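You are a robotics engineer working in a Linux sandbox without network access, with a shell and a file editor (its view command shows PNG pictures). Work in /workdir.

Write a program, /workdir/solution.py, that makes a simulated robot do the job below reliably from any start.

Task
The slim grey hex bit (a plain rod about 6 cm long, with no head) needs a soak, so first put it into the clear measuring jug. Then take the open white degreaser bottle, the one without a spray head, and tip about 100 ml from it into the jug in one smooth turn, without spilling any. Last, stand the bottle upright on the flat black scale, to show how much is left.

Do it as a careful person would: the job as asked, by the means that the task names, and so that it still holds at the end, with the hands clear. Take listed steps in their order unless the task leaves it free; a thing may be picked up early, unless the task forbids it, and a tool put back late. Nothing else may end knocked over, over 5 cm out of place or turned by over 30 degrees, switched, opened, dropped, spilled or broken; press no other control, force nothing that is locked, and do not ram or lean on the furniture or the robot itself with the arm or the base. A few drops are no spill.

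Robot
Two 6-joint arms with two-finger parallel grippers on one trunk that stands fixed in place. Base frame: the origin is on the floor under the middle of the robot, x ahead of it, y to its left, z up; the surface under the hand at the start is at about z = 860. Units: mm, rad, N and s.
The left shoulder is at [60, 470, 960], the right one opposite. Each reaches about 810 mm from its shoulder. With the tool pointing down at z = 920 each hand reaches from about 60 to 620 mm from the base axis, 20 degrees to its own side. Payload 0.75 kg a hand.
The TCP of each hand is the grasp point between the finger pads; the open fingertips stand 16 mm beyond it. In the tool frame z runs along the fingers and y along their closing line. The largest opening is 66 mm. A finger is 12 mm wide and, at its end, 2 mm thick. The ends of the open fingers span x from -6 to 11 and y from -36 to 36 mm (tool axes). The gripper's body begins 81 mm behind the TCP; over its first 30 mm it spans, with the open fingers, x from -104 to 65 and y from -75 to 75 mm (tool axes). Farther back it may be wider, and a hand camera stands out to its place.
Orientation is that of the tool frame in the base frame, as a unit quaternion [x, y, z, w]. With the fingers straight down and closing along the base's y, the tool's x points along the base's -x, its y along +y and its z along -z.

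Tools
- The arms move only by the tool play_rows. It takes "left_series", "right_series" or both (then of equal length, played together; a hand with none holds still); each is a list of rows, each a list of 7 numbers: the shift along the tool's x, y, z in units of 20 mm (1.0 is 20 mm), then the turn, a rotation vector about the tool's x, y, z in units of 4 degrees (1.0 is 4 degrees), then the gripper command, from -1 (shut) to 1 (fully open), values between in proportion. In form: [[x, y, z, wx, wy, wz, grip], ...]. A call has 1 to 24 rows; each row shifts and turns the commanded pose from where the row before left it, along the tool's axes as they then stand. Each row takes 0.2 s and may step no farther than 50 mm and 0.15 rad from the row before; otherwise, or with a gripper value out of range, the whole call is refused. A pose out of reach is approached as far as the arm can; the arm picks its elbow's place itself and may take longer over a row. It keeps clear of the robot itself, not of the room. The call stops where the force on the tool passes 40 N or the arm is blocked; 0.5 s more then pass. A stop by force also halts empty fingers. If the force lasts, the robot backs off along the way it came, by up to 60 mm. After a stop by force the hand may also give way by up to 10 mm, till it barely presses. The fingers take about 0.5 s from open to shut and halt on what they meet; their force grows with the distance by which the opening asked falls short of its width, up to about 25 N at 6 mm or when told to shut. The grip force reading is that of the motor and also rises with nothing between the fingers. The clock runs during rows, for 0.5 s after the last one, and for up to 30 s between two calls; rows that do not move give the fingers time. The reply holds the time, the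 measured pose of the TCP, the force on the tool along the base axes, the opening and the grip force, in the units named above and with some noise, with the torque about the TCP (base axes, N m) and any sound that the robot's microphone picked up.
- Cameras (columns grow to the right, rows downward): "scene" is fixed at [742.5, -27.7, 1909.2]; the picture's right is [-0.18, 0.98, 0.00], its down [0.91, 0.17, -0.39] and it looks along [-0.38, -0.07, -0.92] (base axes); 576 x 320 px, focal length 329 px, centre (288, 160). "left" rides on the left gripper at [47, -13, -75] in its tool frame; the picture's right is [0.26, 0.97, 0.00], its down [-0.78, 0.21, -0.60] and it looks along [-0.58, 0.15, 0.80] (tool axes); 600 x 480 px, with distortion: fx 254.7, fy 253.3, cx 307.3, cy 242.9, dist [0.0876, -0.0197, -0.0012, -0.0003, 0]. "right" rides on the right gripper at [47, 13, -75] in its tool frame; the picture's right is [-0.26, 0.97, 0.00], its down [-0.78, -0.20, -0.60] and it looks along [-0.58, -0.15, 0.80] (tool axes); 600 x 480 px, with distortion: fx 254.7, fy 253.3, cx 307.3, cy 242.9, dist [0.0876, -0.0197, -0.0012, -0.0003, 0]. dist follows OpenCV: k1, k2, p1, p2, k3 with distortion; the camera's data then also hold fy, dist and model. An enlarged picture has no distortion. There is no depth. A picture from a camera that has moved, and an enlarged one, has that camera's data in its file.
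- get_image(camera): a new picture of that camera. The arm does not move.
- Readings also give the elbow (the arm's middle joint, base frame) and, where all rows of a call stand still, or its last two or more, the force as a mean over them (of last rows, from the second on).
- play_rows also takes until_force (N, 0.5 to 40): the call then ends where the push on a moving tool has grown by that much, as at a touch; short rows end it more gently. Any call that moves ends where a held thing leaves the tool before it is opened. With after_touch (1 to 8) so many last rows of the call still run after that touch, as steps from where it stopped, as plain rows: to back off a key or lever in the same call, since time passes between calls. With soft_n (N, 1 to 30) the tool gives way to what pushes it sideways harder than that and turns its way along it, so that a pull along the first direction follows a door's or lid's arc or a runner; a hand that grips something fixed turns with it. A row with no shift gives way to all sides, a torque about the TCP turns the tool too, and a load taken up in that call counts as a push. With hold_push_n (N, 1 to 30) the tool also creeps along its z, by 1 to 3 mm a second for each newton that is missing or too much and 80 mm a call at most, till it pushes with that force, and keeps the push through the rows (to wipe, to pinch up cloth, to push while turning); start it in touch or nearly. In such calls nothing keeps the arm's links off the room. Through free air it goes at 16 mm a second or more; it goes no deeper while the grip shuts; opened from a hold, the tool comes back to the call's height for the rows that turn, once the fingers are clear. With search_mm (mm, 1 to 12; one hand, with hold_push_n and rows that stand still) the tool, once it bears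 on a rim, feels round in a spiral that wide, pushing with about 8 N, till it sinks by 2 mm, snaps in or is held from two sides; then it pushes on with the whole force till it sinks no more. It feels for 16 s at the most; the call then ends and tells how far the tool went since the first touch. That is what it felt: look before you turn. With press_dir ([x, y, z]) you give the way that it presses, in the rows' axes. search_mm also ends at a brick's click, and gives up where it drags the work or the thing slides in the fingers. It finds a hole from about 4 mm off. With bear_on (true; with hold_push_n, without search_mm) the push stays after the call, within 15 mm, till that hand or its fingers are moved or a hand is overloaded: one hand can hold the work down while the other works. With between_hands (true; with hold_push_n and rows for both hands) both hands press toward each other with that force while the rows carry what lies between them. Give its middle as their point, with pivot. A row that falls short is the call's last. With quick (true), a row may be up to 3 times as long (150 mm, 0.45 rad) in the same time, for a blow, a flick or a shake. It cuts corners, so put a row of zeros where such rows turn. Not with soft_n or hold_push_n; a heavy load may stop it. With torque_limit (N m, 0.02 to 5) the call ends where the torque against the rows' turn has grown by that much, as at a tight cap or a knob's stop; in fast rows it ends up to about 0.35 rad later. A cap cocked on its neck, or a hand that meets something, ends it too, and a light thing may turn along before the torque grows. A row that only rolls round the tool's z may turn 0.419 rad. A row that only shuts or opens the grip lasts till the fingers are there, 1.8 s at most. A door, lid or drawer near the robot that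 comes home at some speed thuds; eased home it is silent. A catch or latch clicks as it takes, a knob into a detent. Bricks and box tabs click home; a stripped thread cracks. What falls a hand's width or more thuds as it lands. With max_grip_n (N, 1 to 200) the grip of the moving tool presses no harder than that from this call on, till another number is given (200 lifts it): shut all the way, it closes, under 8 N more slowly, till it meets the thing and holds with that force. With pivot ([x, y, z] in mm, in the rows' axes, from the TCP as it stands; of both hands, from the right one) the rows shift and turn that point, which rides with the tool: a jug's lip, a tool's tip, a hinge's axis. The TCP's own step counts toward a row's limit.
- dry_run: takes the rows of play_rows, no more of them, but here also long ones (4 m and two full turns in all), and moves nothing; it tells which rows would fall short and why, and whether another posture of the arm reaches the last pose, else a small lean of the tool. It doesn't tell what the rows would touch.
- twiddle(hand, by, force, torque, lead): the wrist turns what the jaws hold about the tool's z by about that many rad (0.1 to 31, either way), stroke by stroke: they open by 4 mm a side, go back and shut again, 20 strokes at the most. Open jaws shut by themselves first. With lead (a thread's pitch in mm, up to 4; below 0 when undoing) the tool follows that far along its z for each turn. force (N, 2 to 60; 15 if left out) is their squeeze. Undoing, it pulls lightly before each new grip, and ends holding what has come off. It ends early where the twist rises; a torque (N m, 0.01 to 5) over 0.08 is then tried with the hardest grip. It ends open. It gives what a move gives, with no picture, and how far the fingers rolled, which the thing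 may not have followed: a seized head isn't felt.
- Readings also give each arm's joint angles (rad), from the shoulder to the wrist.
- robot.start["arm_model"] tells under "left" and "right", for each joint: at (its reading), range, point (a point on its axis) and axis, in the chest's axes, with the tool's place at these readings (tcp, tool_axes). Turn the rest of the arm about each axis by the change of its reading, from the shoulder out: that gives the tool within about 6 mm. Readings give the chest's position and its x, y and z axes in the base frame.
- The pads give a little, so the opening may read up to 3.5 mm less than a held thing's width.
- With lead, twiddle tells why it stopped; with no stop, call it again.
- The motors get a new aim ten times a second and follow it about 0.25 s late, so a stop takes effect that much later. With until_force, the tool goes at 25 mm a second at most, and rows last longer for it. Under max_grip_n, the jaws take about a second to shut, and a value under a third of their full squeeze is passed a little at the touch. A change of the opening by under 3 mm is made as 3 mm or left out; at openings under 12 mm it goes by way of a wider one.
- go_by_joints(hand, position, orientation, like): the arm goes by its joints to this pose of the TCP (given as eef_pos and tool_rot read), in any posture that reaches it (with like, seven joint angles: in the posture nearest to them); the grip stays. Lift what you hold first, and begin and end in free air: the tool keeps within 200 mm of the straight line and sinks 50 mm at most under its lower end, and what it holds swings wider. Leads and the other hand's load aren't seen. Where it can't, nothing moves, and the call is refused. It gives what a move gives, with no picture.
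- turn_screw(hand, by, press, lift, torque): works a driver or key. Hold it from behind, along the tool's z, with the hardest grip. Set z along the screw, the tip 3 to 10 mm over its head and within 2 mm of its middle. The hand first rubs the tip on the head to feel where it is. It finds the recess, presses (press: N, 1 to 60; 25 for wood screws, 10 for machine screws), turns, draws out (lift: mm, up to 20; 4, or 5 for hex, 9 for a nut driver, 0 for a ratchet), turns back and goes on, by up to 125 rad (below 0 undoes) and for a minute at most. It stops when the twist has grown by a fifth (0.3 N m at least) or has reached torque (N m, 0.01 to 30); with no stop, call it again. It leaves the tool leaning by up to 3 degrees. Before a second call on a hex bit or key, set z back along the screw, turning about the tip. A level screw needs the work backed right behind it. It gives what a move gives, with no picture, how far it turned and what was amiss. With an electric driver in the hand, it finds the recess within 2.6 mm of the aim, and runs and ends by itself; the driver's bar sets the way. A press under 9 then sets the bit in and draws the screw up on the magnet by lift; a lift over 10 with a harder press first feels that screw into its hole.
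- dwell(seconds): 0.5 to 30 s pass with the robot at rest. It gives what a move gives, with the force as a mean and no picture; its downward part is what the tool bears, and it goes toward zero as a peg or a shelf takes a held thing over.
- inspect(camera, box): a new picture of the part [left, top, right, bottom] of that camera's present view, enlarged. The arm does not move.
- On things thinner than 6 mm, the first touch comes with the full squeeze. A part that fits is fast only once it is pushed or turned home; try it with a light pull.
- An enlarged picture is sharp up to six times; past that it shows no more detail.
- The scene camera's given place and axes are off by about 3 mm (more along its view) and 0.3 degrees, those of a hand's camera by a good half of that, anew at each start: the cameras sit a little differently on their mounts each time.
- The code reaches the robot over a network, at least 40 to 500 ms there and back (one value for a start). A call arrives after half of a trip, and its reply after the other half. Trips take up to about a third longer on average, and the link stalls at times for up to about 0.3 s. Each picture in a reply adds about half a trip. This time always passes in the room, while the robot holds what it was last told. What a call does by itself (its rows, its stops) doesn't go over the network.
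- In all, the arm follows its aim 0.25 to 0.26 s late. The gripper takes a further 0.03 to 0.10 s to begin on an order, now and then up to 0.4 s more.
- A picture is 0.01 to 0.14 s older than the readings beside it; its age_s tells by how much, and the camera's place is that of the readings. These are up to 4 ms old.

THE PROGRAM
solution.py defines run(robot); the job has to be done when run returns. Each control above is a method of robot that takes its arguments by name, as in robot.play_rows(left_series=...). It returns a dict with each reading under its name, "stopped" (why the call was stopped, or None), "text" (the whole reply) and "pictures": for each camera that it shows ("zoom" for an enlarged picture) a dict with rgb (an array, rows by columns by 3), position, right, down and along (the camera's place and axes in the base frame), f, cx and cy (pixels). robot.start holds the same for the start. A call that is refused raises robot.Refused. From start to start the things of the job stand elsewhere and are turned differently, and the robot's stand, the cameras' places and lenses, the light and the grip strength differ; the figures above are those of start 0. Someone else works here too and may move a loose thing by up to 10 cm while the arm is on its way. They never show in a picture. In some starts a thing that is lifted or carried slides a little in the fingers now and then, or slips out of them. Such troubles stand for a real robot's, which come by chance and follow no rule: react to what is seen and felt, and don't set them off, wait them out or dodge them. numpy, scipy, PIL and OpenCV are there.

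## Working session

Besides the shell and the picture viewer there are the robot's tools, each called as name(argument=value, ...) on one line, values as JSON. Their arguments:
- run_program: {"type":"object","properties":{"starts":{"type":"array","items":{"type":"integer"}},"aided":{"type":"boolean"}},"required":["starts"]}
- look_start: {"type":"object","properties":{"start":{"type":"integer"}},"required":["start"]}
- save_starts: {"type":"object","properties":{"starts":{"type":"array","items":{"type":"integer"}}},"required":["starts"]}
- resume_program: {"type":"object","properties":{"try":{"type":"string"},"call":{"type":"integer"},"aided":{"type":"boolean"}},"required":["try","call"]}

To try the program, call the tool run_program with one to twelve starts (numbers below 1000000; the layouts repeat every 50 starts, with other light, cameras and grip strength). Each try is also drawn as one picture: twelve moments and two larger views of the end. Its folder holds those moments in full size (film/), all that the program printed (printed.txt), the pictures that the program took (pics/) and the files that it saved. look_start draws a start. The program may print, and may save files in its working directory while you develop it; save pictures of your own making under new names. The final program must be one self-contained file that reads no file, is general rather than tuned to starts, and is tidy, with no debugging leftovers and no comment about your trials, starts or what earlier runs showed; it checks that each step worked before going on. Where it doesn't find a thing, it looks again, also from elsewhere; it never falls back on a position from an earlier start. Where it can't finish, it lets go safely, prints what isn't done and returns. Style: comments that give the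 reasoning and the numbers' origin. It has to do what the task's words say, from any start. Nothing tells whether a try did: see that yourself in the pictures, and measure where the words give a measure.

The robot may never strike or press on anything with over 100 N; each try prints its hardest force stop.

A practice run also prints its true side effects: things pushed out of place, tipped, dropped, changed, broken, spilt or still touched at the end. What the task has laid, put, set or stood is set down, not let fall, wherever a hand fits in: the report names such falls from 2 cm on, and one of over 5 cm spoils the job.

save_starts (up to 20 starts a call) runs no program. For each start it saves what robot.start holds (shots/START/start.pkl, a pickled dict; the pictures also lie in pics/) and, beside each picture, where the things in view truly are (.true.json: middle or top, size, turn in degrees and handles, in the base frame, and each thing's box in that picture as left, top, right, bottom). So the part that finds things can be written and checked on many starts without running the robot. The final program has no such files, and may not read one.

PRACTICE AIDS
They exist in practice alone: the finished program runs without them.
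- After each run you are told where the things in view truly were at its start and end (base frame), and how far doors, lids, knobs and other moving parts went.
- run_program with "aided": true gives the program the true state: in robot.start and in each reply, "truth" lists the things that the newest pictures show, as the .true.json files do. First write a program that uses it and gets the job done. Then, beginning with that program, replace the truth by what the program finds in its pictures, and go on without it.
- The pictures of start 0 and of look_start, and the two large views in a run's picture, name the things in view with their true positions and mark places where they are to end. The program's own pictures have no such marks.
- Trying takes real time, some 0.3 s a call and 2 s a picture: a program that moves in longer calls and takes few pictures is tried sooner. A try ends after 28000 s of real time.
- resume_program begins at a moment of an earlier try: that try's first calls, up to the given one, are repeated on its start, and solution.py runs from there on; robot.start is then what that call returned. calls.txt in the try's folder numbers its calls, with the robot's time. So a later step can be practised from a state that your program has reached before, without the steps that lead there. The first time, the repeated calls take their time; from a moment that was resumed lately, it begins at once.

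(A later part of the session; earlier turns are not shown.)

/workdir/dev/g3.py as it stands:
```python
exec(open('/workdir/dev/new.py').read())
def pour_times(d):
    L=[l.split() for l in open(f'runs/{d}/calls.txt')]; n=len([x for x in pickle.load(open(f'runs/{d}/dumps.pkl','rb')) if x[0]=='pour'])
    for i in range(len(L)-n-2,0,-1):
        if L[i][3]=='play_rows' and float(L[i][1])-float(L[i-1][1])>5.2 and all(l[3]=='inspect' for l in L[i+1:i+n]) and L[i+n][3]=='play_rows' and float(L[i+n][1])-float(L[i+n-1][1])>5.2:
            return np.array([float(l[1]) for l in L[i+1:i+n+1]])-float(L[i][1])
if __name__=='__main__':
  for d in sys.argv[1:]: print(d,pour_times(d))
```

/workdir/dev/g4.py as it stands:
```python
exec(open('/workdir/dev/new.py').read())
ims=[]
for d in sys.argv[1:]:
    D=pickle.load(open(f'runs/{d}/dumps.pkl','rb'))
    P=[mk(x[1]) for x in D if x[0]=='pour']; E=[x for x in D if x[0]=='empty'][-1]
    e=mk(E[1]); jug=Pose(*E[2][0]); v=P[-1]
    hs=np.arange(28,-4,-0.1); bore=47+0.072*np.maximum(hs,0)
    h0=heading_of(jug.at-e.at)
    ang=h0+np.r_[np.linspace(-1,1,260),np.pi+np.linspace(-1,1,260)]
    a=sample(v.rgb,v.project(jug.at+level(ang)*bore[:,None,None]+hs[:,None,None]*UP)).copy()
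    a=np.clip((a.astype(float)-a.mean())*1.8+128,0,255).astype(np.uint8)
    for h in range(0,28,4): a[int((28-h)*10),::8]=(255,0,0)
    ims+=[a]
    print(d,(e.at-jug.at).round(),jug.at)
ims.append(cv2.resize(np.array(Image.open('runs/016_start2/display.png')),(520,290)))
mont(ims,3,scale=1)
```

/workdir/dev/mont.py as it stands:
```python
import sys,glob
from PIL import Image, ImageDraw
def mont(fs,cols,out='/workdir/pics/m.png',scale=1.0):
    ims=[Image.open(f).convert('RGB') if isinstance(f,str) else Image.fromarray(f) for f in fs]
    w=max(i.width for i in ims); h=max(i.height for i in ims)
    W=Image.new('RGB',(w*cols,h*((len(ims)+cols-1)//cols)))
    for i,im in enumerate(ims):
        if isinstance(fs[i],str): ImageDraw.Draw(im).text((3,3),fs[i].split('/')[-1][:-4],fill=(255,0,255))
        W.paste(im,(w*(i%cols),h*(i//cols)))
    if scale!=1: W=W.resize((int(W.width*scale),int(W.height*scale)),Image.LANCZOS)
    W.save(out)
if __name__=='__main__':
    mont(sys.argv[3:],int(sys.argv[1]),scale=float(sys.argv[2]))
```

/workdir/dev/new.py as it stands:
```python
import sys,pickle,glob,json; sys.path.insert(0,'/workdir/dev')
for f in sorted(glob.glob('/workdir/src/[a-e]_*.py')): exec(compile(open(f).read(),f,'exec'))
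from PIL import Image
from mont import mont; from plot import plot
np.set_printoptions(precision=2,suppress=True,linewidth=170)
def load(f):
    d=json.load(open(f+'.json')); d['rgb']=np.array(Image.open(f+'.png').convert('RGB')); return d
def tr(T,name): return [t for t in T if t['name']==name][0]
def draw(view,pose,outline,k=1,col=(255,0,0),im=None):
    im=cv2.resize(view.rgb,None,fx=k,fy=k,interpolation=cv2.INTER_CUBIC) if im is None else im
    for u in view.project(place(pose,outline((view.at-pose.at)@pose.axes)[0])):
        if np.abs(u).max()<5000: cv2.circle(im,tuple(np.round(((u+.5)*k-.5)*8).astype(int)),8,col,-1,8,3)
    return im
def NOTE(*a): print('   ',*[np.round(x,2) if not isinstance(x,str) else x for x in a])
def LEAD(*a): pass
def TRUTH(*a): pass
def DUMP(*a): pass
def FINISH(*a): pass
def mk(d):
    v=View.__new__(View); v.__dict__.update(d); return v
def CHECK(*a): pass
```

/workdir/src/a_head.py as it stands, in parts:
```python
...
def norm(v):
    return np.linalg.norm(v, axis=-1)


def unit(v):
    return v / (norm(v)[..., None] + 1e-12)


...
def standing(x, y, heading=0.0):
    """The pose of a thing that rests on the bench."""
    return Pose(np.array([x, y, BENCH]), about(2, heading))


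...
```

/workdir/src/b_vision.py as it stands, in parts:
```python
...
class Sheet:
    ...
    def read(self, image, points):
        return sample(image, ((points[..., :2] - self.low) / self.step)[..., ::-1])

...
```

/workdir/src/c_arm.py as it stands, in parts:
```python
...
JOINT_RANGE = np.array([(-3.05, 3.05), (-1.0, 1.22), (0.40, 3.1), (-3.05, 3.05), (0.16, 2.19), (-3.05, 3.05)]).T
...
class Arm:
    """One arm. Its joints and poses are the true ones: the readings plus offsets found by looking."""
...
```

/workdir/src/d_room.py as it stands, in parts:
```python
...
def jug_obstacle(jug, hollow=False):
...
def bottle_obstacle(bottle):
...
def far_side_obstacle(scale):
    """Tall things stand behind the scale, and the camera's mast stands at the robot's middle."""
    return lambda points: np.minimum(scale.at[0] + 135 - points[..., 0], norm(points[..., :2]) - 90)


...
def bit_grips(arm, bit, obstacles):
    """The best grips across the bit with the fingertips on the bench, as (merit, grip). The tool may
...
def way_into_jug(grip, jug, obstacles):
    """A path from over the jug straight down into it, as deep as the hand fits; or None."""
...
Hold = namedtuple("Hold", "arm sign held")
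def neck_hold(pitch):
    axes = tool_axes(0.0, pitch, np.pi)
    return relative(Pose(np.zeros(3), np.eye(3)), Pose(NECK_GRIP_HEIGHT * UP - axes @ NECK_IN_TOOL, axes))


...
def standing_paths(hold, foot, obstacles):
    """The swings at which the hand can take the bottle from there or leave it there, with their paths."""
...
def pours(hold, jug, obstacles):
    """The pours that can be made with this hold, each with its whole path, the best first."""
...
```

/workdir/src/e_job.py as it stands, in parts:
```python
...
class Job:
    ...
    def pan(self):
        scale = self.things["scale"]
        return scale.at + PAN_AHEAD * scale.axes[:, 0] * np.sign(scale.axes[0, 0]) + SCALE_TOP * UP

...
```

```bash
cd /workdir && cat > dev/t.py <<'EOF'
exec(open('dev/new.py').read())
class R: pass
JOINT_RANGE[0][2]=float(sys.argv[1])
for s in range(20):
    r=R(); r.start=pickle.load(open(f'shots/{s}/start.pkl','rb')); T=sum((json.load(open(f'shots/{s}/pics/000_{c}.true.json'))['things'] for c in('scene','left','right')),[])
    bit=standing(*tr(T,'long hex bit')['centre'][:2]); jug=standing(*tr(T,'jug')['top'][:2],np.radians(tr(T,'jug')['yaw'])); bot=standing(*tr(T,'degreaser bottle')['centre'][:2]); pan=np.array(tr(T,'kitchen scale pan')['top']); scale=standing(pan[0]-18,pan[1])
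    t0=time.time(); out=f'{s:2d} bit{bit.at[:2].round()} jug{jug.at[:2].round()} bot{bot.at[:2].round()} '
    for side in('left','right'):
        a=Arm(r,side); base=[far_side_obstacle(scale)]
        out+='| %s %3d %3d %3d '%(side[0],*[norm((p-a.shoulder)[:2]) for p in (bot.at,jug.at,pan)])
        G=sorted(bit_grips(a,bit,base+[jug_obstacle(jug),bottle_obstacle(bot)]),key=lambda g:-g[0]); out+=f'n{len(G):1d}'
        w=way_into_jug(G[0][1],jug,base+[bottle_obstacle(bot)]) if G else None
        out+='y ' if w is not None else '- '
        held=neck_hold(0)
        for sign in(1,-1):
            ob=base+[jug_obstacle(jug)]; h=Hold(a,sign,held)
            out+='%d%d%d '%(len(standing_paths(h,bot.at,ob)),len(pours(h,jug,ob)),len(standing_paths(h,pan+20*unit((a.shoulder-pan)*[1,1,0]),ob)))
    print(out)
EOF
python3 dev/t.py 0.80; python3 -c "
import pickle
s=pickle.load(open('shots/0/start.pkl','rb'));
for j in s['arm_model']['right']['joints'] if 'joints' in s['arm_model']['right'] else [s['arm_model']['right']]: print(j)"
```

```text
 0 bit[356. -50.] jug[368. 158.] bot[ 476. -136.] | l 735 438 714 n6y 171 033 | r 533 699 777 n6- 500 510 
 1 bit[356. -50.] jug[352. 129.] bot[ 384. -130.] | l 681 448 714 n6y 230 083 | r 469 666 777 n6- 530 400 
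 2 bit[306. -50.] jug[362. 194.] bot[ 303. -129.] | l 646 409 674 n6y 161 234 | r 418 729 741 n6- 512 412 
 3 bit[306.  50.] jug[297. 216.] bot[313. -65.] | l 591 347 617 n6y 253 285 | r 477 725 814 n6- 510 310 
 4 bit[406.  50.] jug[408. 165.] bot[ 503. -156.] | l 766 462 704 n6y 050 023 | r 542 724 882 n6- 500 510 
 5 bit[306. -50.] jug[309. 153.] bot[ 332. -141.] | l 668 403 674 n6y 131 174 | r 426 670 741 n6- 522 402 
 6 bit[406.   0.] jug[465. 245.] bot[ 518. -160.] | l 778 463 728 n6y 052 031 | r 553 821 848 n6- 500 500 
 7 bit[ 306. -150.] jug[341.  -9.] bot[ 439. -327.] | l 882 555 741 n2y 010 022 | r 405 539 674 n6y 514 532 
 8 bit[306. -50.] jug[333.  92.] bot[ 311. -188.] | l 704 466 674 n6y 120 064 | r 377 624 741 n6- 522 422 
 9 bit[356.   0.] jug[423. 143.] bot[ 390. -135.] | l 689 488 686 n6y 250 034 | r 470 712 811 n6- 500 410 
10 bit[306. -50.] jug[323. 206.] bot[ 412. -109.] | l 677 372 674 n6y 364 164 | r 504 725 741 n6- 502 502 
11 bit[306. -50.] jug[337. 133.] bot[ 429. -238.] | l 798 436 674 n6y 031 074 | r 435 663 741 n6- 522 522 
12 bit[356. -50.] jug[336. 168.] bot[ 353. -175.] | l 708 409 714 n6y 253 133 | r 415 695 777 n6- 500 410 
13 bit[356.  50.] jug[368. 183.] bot[408. -93.] | l 661 420 660 n6y 351 184 | r 513 721 847 n6- 510 510 
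14 bit[ 306. -150.] jug[310.  45.] bot[ 422. -200.] | l 761 493 741 n4y 010 052 | r 451 572 674 n6y 534 534 
15 bit[306. -50.] jug[310. 136.] bot[ 378. -212.] | l 752 417 674 n6y 021 074 | r 409 655 741 n6- 532 502 
16 bit[356. -50.] jug[334. 140.] bot[ 372. -177.] | l 718 428 714 n6y 233 043 | r 428 668 777 n6- 500 410 
17 bit[356.   0.] jug[312. 198.] bot[446. -83.] | l 674 370 686 n6y 364 174 | r 546 713 811 n6- 510 500 
18 bit[356. -50.] jug[424.  88.] bot[ 473. -148.] | l 743 527 714 n6y 140 013 | r 523 666 777 n6- 500 530 
19 bit[356. -50.] jug[325.  39.] bot[ 482. -208.] | l 798 505 714 n0- 032 053 | r 496 573 777 n6y 530 520 
{'at': [0.00017, -0.33615, 0.0, 1.58406, -0.00175, 1.90084, 0.00175], 'range': [[-3.05433, 3.05433], [-1.81514, 1.22173], [0.0, 0.0], [0.03491, 3.10669], [-3.05433, 3.05433], [-1.8326, 2.19911], [-3.05433, 3.05433]], 'point': [[60.0, -470.0, -48.1], [60.0, -470.0, 0.0], [60.0, -470.0, 0.0], [17.3, -470.0, 302.9], [206.9, -470.0, 366.3], [301.7, -470.0, 398.1], [301.0, -470.1, 293.3]], 'axis': [[0.0, 0.0, 1.0], [-0.0002, 1.0, 0.0], [0.0, 0.0, 0.0], [-0.0002, 1.0, 0.0], [0.9483, 0.0002, 0.3174], [0.0004, 1.0, -0.0017], [-0.0071, -0.0017, -1.0]], 'slides': [False, False, False, False, False, False, False], 'tcp': [300.4, -470.3, 198.3], 'tool_axes': [[-1.0, 0.0028, 0.0063], [0.0028, 1.0, -0.0017], [-0.0063, -0.0017, -1.0]]}
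```

```bash
cd /workdir && grep -v "^line" runs/017_start4/log.txt | grep -B8 -m3 TROUBLE | cut -c1-200; cat runs/017_start4/printed.txt | head -20; tail -5 runs/017_start4/calls.txt
```

```text
neck gap 27.7 27.5
   lead left t 105.9 [ 0 -1 -1 -1 -1  1] [ 1. -6.  6. -3. -2.  7.] [ -5. -58.  -7. -13.  -1.  15.   0.  -6.   6. -19.   4.   7.]
look left NOT LOCATED
bottle fit [ 0.7  -2.36 -0.35] [-0.01  0.5 ] 0.94
held [ -8.77   1.71 177.39] [ 504.14 -156.6   873.47] 27.7
   truth held {'centre': [502.0, -159.0, 967.0], 'yaw': -26.0, 'tilt': 0, 'foot_top_z': [873.0, 1061.0]} [ 504.12 -155.78  967.47]
   lead left t 108.9 [ 0 -1 -1 -1  1  1] [  2. -17.  23.  29.  -7. -34.] [ -5. -75.  13.   7.  -5.   5.   0. -15.  16.  -9.  -3. -13.]
in place [ 0.72 -0.86  0.01] 0.5 0.7
TROUBLE the left hand was stopped: stopped in row 5 (left hand): the force on the tool passed its limit at 40 N (the readings are from after the stop); the commanded pose is now the measured one
TROUBLE the left hand was stopped: stopped in row 4 (left hand): the force on the tool passed its limit at 40 N (the readings are from after the stop); the commanded pose is now the measured one
TROUBLE the left hand was stopped: stopped in row 4 (left hand): the force on the tool passed its limit at 40 N (the readings are from after the stop); the commanded pose is now the measured one
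Attempt 1: the left hand was stopped: stopped in row 5 (left hand): the force on the tool passed its limit at 40 N (the readings are from after the stop); the commanded pose is now the measured one
Attempt 2: the left hand was stopped: stopped in row 4 (left hand): the force on the tool passed its limit at 40 N (the readings are from after the stop); the commanded pose is now the measured one
Attempt 3: the left hand was stopped: stopped in row 4 (left hand): the force on the tool passed its limit at 40 N (the readings are from after the stop); the commanded pose is now the measured one
Attempt 4: the left hand was stopped: stopped in row 4 (left hand): the force on the tool passed its limit at 40 N (the readings are from after the stop); the commanded pose is now the measured one
Attempt 5: the left hand was stopped: stopped in row 5 (left hand): the force on the tool passed its limit at 40 N (the readings are from after the stop); the commanded pose is now the measured one
Attempt 6: the left hand was stopped: stopped in row 3 (left hand): the force on the tool passed its limit at 40 N (the readings are from after the stop); the commanded pose is now the measured one
Attempt 7: the left hand was stopped: stopped in row 2 (left hand): the force on the tool passed its limit at 40 N (the readings are from after the stop); the commanded pose is now the measured one
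While letting go: the left hand was stopped: stopped in row 4 (left hand): the force on the tool passed its limit at 40 N (the readings are from after the stop); the commanded pose is now the measured one
Not done: the degreaser is not poured; the bottle is not on the scale
138 198.2 s inspect
139 199.3 s play_rows
140 200.7 s play_rows
141 202.3 s play_rows
142 202.4 s inspect
```

```bash
cd /workdir && for d in 015_start0 015_start8 016_start2 017_start1 017_start3; do echo == $d; grep -E "^(pour|tilt|volume|poured|watch|   truth tipped|fill)" runs/$d/log.txt | cut -c1-170 | awk '/^volume/{printf "%s ",$2; next}{print}'; done; python3 dev/g3.py 015_start0 015_start8 016_start2 017_start1 017_start3; python3 dev/g4.py 015_start0 015_start8 017_start1 017_start3 016_start2
```

```text
== 015_start0
fill 65.0 0.04 [109.    9.5]
pour left -24.92 -1 228.8
watch [ -70.64 -283.83  130.58] [-1.2   1.2   0.95] 0.36
tilt 92.47 90.48 [-0.49  0.26  0.1 ]
   truth tipped {'centre': [413.0, 251.0, 1082.0], 'yaw': 154.0, 'tilt': 91, 'foot_top_z': [1033.0, 1132.0]} [ 417.67  257.59 1080.89]
27.84 42.74 46.07 54.41 59.42 59.42 67.95 91.62 tilt 0.0 0.71 [-2.2   0.21  4.39]
poured 91.62
== 015_start8
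fill 65.5 0.05 [106.    5.5]
pour right 94.35 -1 230.61
watch [ 81.28 284.99 138.34] [-1.49 -0.71  1.34] 0.54
tilt 92.36 92.13 [ 1.17  0.16 -4.22]
   truth tipped {'centre': [227.0, 82.0, 1072.0], 'yaw': 95.0, 'tilt': 91, 'foot_top_z': [1024.0, 1120.0]} [ 222.94   84.9  1079.27]
31.14 37.76 51.07 54.41 56.08 64.46 61.1 54.41 69.76 73.39 71.57 78.84 78.84 73.39 78.84 108.14 tilt 0.0 0.7 [ 0.05 -0.91  5.24]
poured 104.46
== 016_start2
fill 65.5 0.06 [103.5   5.5]
pour left -11.91 -1 230.61
watch [-147.64 -261.99  128.35] [1.27 1.71 1.38] 0.39
tilt 93.47 92.77 [1.1  0.91 1.47]
   truth tipped {'centre': [386.0, 291.0, 1103.0], 'yaw': -6.0, 'tilt': 95, 'foot_top_z': [1046.0, 1160.0]} [ 388.81  303.38 1086.  ]
69.76 71.57 86.13 97.11 tilt 0.0 1.39 [-3.16  1.6   8.8 ]
poured 100.78
== 017_start1
fill 66.0 0.04 [114.   31.5]
pour left -91.94 -1 232.43
watch [ -75.51 -280.73  134.88] [1.38 1.75 1.11] 0.32
tilt 93.36 91.12 [ 0.85 -0.47  0.02]
   truth tipped {'centre': [465.0, 122.0, 1082.0], 'yaw': 91.0, 'tilt': 91, 'foot_top_z': [1036.0, 1127.0]} [ 456.99  124.78 1081.86]
42.74 59.42 52.74 61.1 73.39 71.57 71.57 78.84 104.46 tilt 0.0 0.94 [0.74 1.9  3.96]
poured 106.3
== 017_start3
fill 65.5 0.06 [106.    5.5]
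pour left -17.01 -1 230.61
watch [  83.11 -284.71  122.39] [-1.66 -0.36  1.91] 0.49
tilt 93.47 93.48 [ 3.57  1.14 -0.  ]
   truth tipped {'centre': [332.0, 320.0, 1087.0], 'yaw': 89.0, 'tilt': 95, 'foot_top_z': [1044.0, 1130.0]} [ 333.92  318.53 1085.71]
69.76 93.45 tilt 0.0 0.69 [-3.88 -0.67  4.07]
poured 126.62
015_start0 [ 0.4  1.5  2.7  3.7  4.9  6.   7.1  8.3  9.4 15.4]
015_start8 [ 0.1  0.8  1.4  2.1  2.7  3.4  4.   4.7  5.3  6.   6.6  7.2  7.9  8.5  9.2  9.8 10.5 15.9]
016_start2 [0.1 0.6 1.2 1.8 2.4 7.8]
017_start1 [ 0.3  1.3  2.3  3.4  4.4  5.4  6.4  7.5  8.5  9.5 15.3]
017_start3 [0.3 1.3 2.4 8.2]
015_start0 [ -71. -284.  130.] [371.34 159.54 860.95]
015_start8 [ 81. 285. 138.] [328.91  92.27 861.34]
017_start1 [ -75. -281.  135.] [348.59 130.25 861.11]
017_start3 [  83. -285.  122.] [297.85 212.67 861.91]
016_start2 [-148. -262.  128.] [366.62 197.61 861.38]
```

View /workdir/pics/m.png

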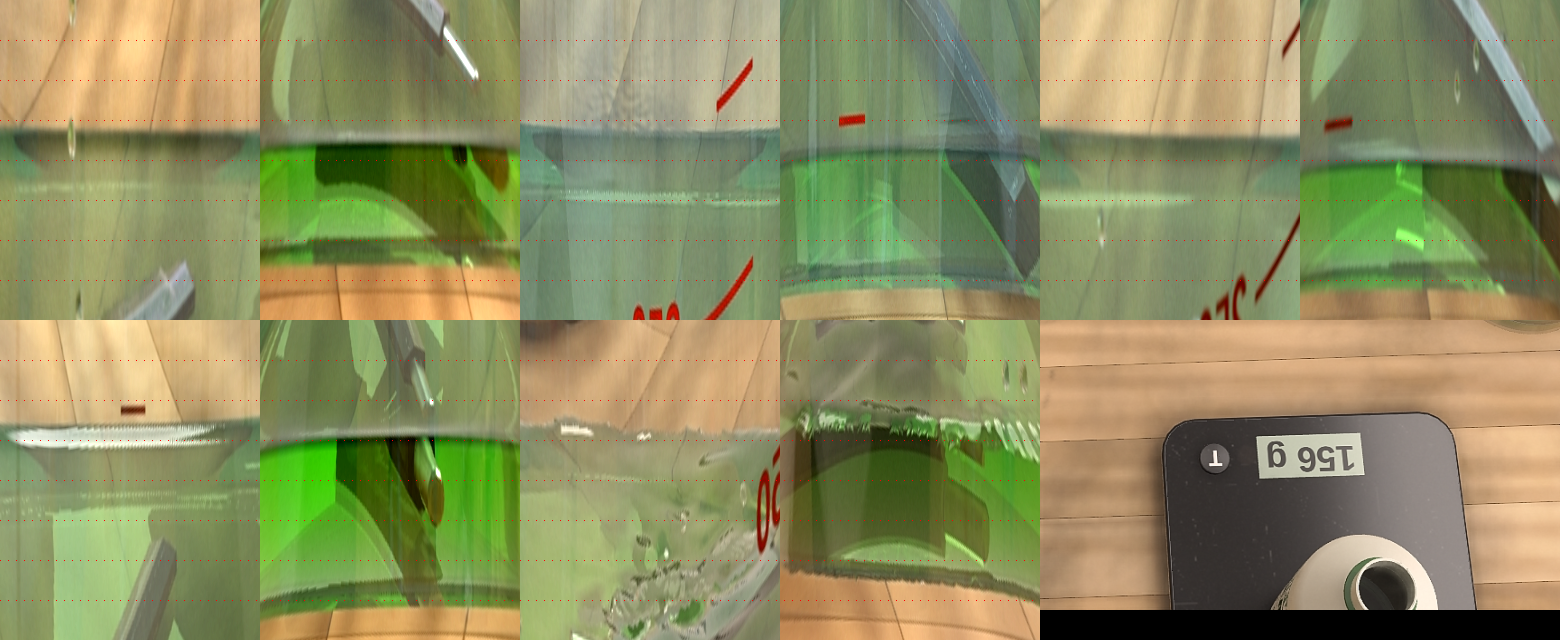

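```bash
cd /workdir && cat > dev/g5.py <<'EOF'
exec(open('/workdir/dev/new.py').read())
ims=[]
for d in sys.argv[1:]:
    D=pickle.load(open(f'runs/{d}/dumps.pkl','rb'))
    P=[mk(x[1]).rgb for x in D if x[0]=='pour']
    ims+=[P[0],P[len(P)//2],P[-2],P[-1]]
mont(ims,4,scale=0.65)
EOF
python3 dev/g5.py 016_start2 017_start3; tail -32 runs/016_start2/calls.txt | head -20; ls runs/016_start2/pics | tail -30 | tr '\n' ' '; grep -E "^look" runs/016_start2/log.txt
```

```text
145 185.8 s inspect
146 185.9 s get_image
147 186.0 s inspect
148 187.4 s play_rows
149 187.5 s inspect
150 193.0 s play_rows
151 193.1 s inspect
152 193.6 s inspect
153 194.2 s inspect
154 194.8 s inspect
155 195.4 s inspect
156 200.8 s play_rows
157 200.8 s inspect
158 206.0 s play_rows
159 206.1 s inspect
160 211.9 s play_rows
161 216.8 s play_rows
162 216.9 s get_image
163 217.0 s inspect
164 217.1 s inspect
172_zoom.json 172_zoom.png 174_zoom.json 174_zoom.png 175_zoom.json 175_zoom.png 176_zoom.json 176_zoom.png 177_zoom.json 177_zoom.png 179_zoom.json 179_zoom.png 181_zoom.json 181_zoom.png 184_zoom.json 184_zoom.png 187_left.json 187_left.png 188_zoom.json 188_zoom.png 190_zoom.json 190_zoom.png 197_left.json 197_left.png 198_zoom.json 198_zoom.png 202_zoom.json 202_zoom.png 203_zoom.json 203_zoom.png look left [3.17 6.85 2.77] [-3.56  2.75 -1.58]
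look left [-4.83  1.07  2.63] [-0.95  0.22 -0.64]
look left [3.93 0.45 0.98] [0.57 0.37 0.07]
look left [ 0.74  0.3  -0.86] [ 0.11  0.13 -0.09]
look right [ 6.86 -1.53  0.85] [-1.03  1.24  1.58]
look right [-0.2  -0.    2.64] [-0.16 -0.42 -0.03]
look left [-5.83  1.95  2.43] [-1.6   0.87 -1.42]
look left [0.55 2.31 2.01] [ 0.05  0.28 -0.31]
look left [ 0.32 -0.06 -0.43] [-0.06  0.07 -0.  ]
look left [-1.68 -0.8  -3.  ] [-0.04 -0.28  0.  ]
look left [ 1.22 -2.16  2.6 ] [0.09 0.26 0.01]
look left NOT LOCATED
look left [-0.78  2.94 -7.88] [ 0.34  0.95 -0.18]
look left [ 0.63  2.55 -0.5 ] [-0.3   0.01 -0.32]
look left [-0.6  -1.49 -0.68] [ 0.18 -0.15  0.18]
look left NOT LOCATED
look left NOT LOCATED
look left NOT LOCATED
look left NOT LOCATED
look right [-2.77 -5.98  0.18] [0.03 0.75 0.35]
look left NOT LOCATED
look left NOT LOCATED
look left [ 0.92 -0.59  0.45] [ 0.15  0.23 -0.09]
```

View /workdir/pics/m.png

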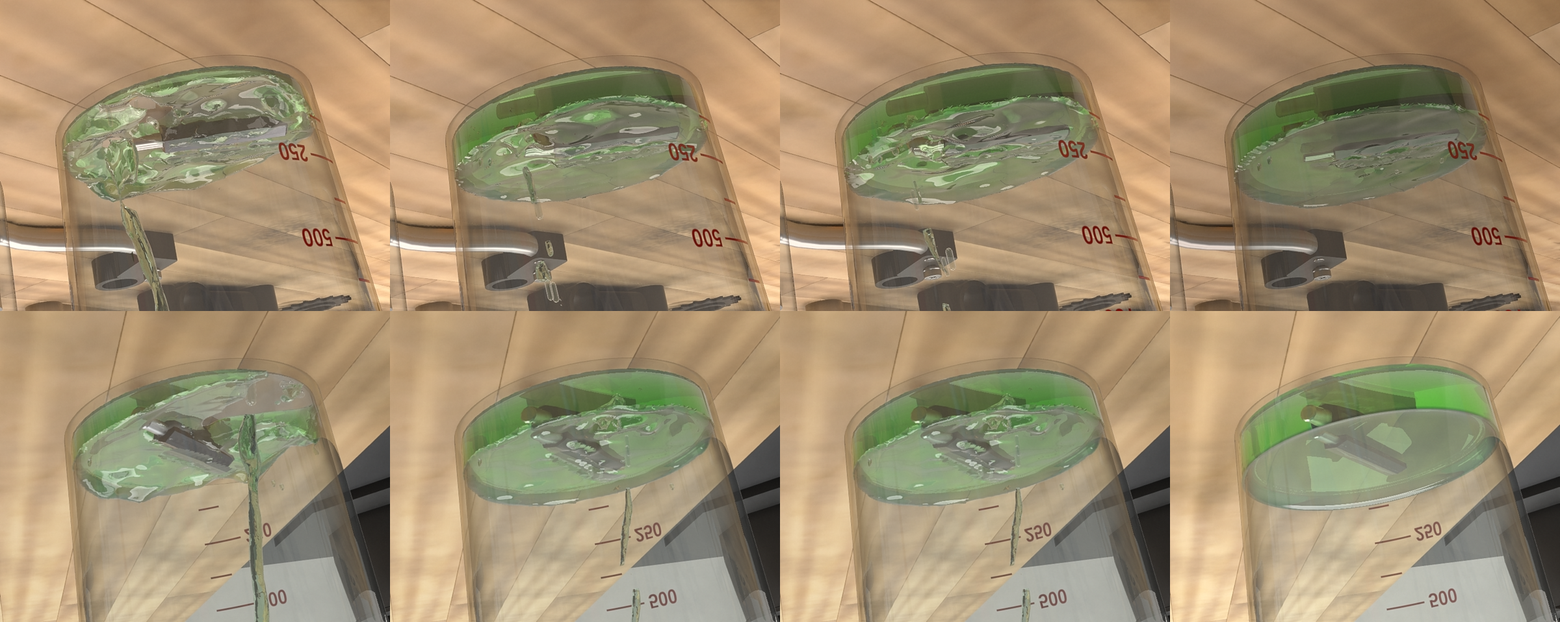

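```bash
cd /workdir && for d in 016_start2 017_start3 017_start1 015_start8; do echo == $d; grep -E "^(pour|tilt|look|held|   truth|take|neck gap|bottle fit)" runs/$d/log.txt | sed -e "s/'yaw.*'tilt'/ tilt/; s/, 'foot_top_z.*}//" | awk '/^take/{n++} {a[NR]=$0; k[NR]=n} END{for(i=1;i<=NR;i++) if(k[i]==n) print a[i]}' | grep -A30 "neck gap" | grep -v "^bottle fit\|^held" | cut -c1-150; done
```

```text
== 016_start2
neck gap 27.2 32.7
look left NOT LOCATED
   truth held {'centre': [584.0, 56.0, 987.0],  tilt: 1 [589.79  58.59 984.57]
pour left -11.91 -1 230.61
look left NOT LOCATED
   truth held {'centre': [399.0, 322.0, 1045.0],  tilt: 4 [ 388.66  323.73 1025.11]
look right [-2.77 -5.98  0.18] [0.03 0.75 0.35]
look left NOT LOCATED
   truth held {'centre': [398.0, 322.0, 1043.0],  tilt: 4 [ 390.84  320.4  1023.05]
tilt 93.47 92.77 [1.1  0.91 1.47]
   truth tipped {'centre': [386.0, 291.0, 1103.0],  tilt: 95 [ 388.81  303.38 1086.  ]
tilt 0.0 1.39 [-3.16  1.6   8.8 ]
poured 100.78
look left NOT LOCATED
   truth held {'centre': [586.0, 54.0, 1012.0],  tilt: 4 [ 594.04   55.05 1009.74]
   truth down {'centre': [586.0, 53.0, 1012.0],  tilt: 4 [594.1   51.24 970.14]
look left [ 0.92 -0.59  0.45] [ 0.15  0.23 -0.09]
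== 017_start3
neck gap 28.1 30.3
look left NOT LOCATED
   truth held {'centre': [592.0, 151.0, 986.0],  tilt: 1 [593.24 146.6  984.67]
pour left -17.01 -1 230.61
look left NOT LOCATED
   truth held {'centre': [333.0, 341.0, 1022.0],  tilt: 2 [ 334.83  335.89 1026.07]
look right [ 1.87 -2.54 -2.49] [-0.17 -0.21  0.62]
look left NOT LOCATED
   truth held {'centre': [332.0, 341.0, 1021.0],  tilt: 2 [ 335.74  334.64 1025.42]
tilt 93.47 93.48 [ 3.57  1.14 -0.  ]
   truth tipped {'centre': [332.0, 320.0, 1087.0],  tilt: 95 [ 333.92  318.53 1085.71]
tilt 0.0 0.69 [-3.88 -0.67  4.07]
poured 126.62
look left NOT LOCATED
   truth held {'centre': [593.0, 159.0, 1019.0],  tilt: 2 [ 595.53  153.56 1017.17]
   truth down {'centre': [593.0, 159.0, 1019.0],  tilt: 2 [590.24 145.72 971.02]
== 017_start1
neck gap 26.9 33.1
look left NOT LOCATED
   truth held {'centre': [636.0, 38.0, 983.0],  tilt: 0 [631.95  33.41 982.48]
pour left -91.94 -1 232.43
look left NOT LOCATED
   truth held {'centre': [481.0, 131.0, 1021.0],  tilt: 4 [ 476.09  125.86 1023.65]
look right [3.08 1.88 0.16] [-0.29 -0.5  -1.21]
look left NOT LOCATED
   truth held {'centre': [480.0, 132.0, 1022.0],  tilt: 4 [ 475.6   126.73 1025.38]
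tilt 93.36 91.12 [ 0.85 -0.47  0.02]
   truth tipped {'centre': [465.0, 122.0, 1082.0],  tilt: 91 [ 456.99  124.78 1081.86]
tilt 0.0 0.94 [0.74 1.9  3.96]
poured 106.3
look left NOT LOCATED
   truth held {'centre': [637.0, 49.0, 1013.0],  tilt: 1 [ 632.39   43.88 1012.81]
   truth down {'centre': [637.0, 49.0, 1013.0],  tilt: 1 [630.9   47.56 972.01]
== 015_start8
neck gap 27.5 33.2
look right [-0.13  0.13 -0.32] [ 0.   -0.04 -0.01]
   truth held {'centre': [311.0, -189.0, 963.0],  tilt: 1 [ 308.18 -185.31  963.31]
pour right 94.35 -1 230.61
look right NOT LOCATED
   truth held {'centre': [205.0, 82.0, 1009.0],  tilt: 1 [ 200.83   82.94 1013.84]
look left [2.2  2.53 3.2 ] [-0.38 -0.87 -0.28]
look right NOT LOCATED
   truth held {'centre': [206.0, 83.0, 1010.0],  tilt: 1 [ 200.93   84.09 1014.12]
tilt 92.36 92.13 [ 1.17  0.16 -4.22]
   truth tipped {'centre': [227.0, 82.0, 1072.0],  tilt: 91 [ 222.94   84.9  1079.27]
tilt 0.0 0.7 [ 0.05 -0.91  5.24]
poured 104.46
look right NOT LOCATED
   truth held {'centre': [584.0, 48.0, 1011.0],  tilt: 1 [ 581.06   54.54 1018.88]
   truth down {'centre': [584.0, 48.0, 1011.0],  tilt: 1 [581.66  54.16 979.86]
look right [-0.88 -0.17 -8.26] [ 0.07 -0.01  0.3 ]
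```

```bash
cd /workdir && python3 dev/mont.py 4 0.6 $(ls runs/016_start2/pics/*_left.png | tail -8)
```

```text
(no output)
```

View /workdir/pics/m.png

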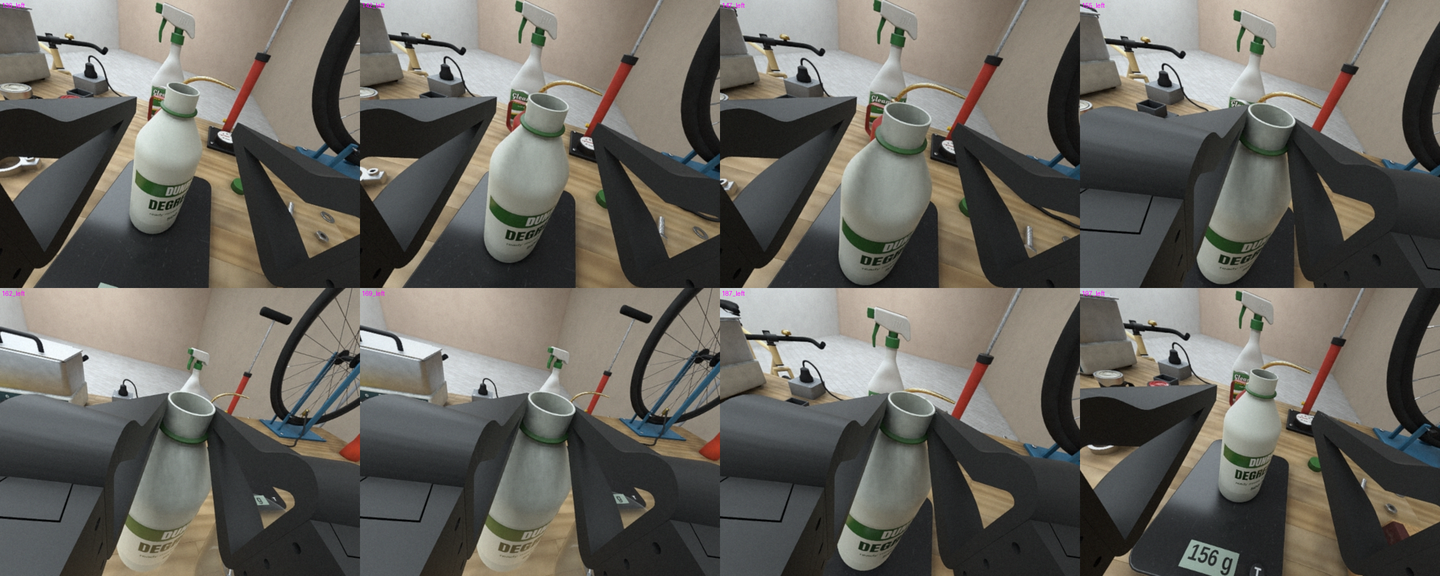

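```bash
cd /workdir && cat dev/e1.py | head -50; python3 - <<'EOF'
import pickle
D=pickle.load(open('/workdir/runs/013_start50/data.pkl','rb'))
print(type(D),len(D))
def show(x,d=0):
    if isinstance(x,dict): return {k:(show(v,d+1) if d<1 else type(v).__name__) for k,v in list(x.items())[:14]}
    if isinstance(x,(list,tuple)): return [len(x),show(x[0],d+1) if len(x) else None]
    return type(x).__name__
print(show(D))
EOF
```

```text
import pickle
def run(robot):
    Arm.show=lambda s:None
    D={}
    L=Arm(robot,'left'); Rr=Arm(robot,'right')
    for a in (L,Rr):
        if abs(a.p[1])<400: a.go([300,a.sh[1],1160],toolR(0,90))
    r=robot.get_image(camera='scene'); sc=r['pictures']['scene']; D['scene']=sc; D['truth']=r['truth']
    T=np.array(thing(r,'long hex bit')['centre']); J=np.array(thing(r,'jug')['top']); B=np.array(thing(r,'degreaser bottle')['centre']); S=np.array(thing(r,'kitchen scale pan')['top'])
    v=View(sc); g=np.array([(x,y,860) for x in range(200,801,20) for y in range(-440,421,20)]); uv=v.project(g); uv=uv[v.inside(uv,0)]
    D['tiles']=[]
    for i in range(3):
        for j in range(3):
            b=[i*192,[0,106,213][j],i*192+192,[107,213,320][j]]
            if ((uv[:,0]>b[0])&(uv[:,0]<b[2])&(uv[:,1]>b[1])&(uv[:,1]<b[3])).sum()>8: D['tiles'].append(robot.inspect(camera='scene',box=b)['pictures']['zoom'])
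    D['zjug']=zoom(robot,'scene',sc,J+[0,0,80],72); D['zbot']=zoom(robot,'scene',sc,B,48); D['zbit']=zoom(robot,'scene',sc,T,48)
    D['hand']=[]
    def look(a,p,R,tag):
        try: a.go(p,R)
        except (AssertionError,robot.Refused) as e: print(tag,'no'); return
        r=robot.get_image(camera=a.side); D['hand'].append(dict(tag=tag,side=a.side,pic=r['pictures'][a.side],truth=r['truth'],read=a.read(),q=readq(a.last,a.side)))
    look(L,[J[0],J[1],1130],toolR(L.az(J),80),'jug1')
    look(L,[J[0],J[1],1060],toolR(L.az(J),90),'jug2')
    look(L,[T[0]-30,T[1],1130],toolR(-30,50),'bit1')
    look(L,[T[0]-30,T[1],1090],toolR(-10,50),'bit2')
    look(L,[S[0]-40,S[1]+20,1160],toolR(L.az(S)+20,0,180),'scaleL')
    look(L,[300,470,1160],toolR(0,90),'park')
    az=Rr.az(B)-20; R=toolR(az,0,180)
    look(Rr,[B[0],B[1],1130]-100*R[:,2],R,'bot1')
    look(Rr,[B[0],B[1],1060]-60*R[:,2],R,'bot2')
    look(Rr,[B[0],B[1],1230]-20*R[:,2],R,'bot3')
    look(Rr,[J[0],J[1]-100,1230],toolR(Rr.az(J)-20,0,180),'jugR')
    pickle.dump(D,open('data.pkl','wb'))
<class 'dict'> 7
{'scene': {'position': 'ndarray', 'right': 'ndarray', 'down': 'ndarray', 'along': 'ndarray', 'f': 'float', 'cx': 'float', 'cy': 'float', 'age_s': 'float', 'rgb': 'ndarray'}, 'truth': [13, {'name': 'str', 'centre': 'list', 'size': 'list', 'yaw': 'float', 'tilt': 'int', 'foot_top_z': 'list'}], 'tiles': [6, {'position': 'ndarray', 'right': 'ndarray', 'down': 'ndarray', 'along': 'ndarray', 'f': 'float', 'cx': 'float', 'cy': 'float', 'age_s': 'float', 'rgb': 'ndarray'}], 'zjug': {'position': 'ndarray', 'right': 'ndarray', 'down': 'ndarray', 'along': 'ndarray', 'f': 'float', 'cx': 'float', 'cy': 'float', 'age_s': 'float', 'rgb': 'ndarray'}, 'zbot': {'position': 'ndarray', 'right': 'ndarray', 'down': 'ndarray', 'along': 'ndarray',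 'f': 'float', 'cx': 'float', 'cy': 'float', 'age_s': 'float', 'rgb': 'ndarray'}, 'zbit': {'position': 'ndarray', 'right': 'ndarray', 'down': 'ndarray', 'along': 'ndarray', 'f': 'float', 'cx': 'float', 'cy': 'float', 'age_s': 'float', 'rgb': 'ndarray'}, 'hand': [10, {'tag': 'str', 'side': 'str', 'pic': 'dict', 'truth': 'list', 'read': 'tuple', 'q': 'ndarray'}]}
```

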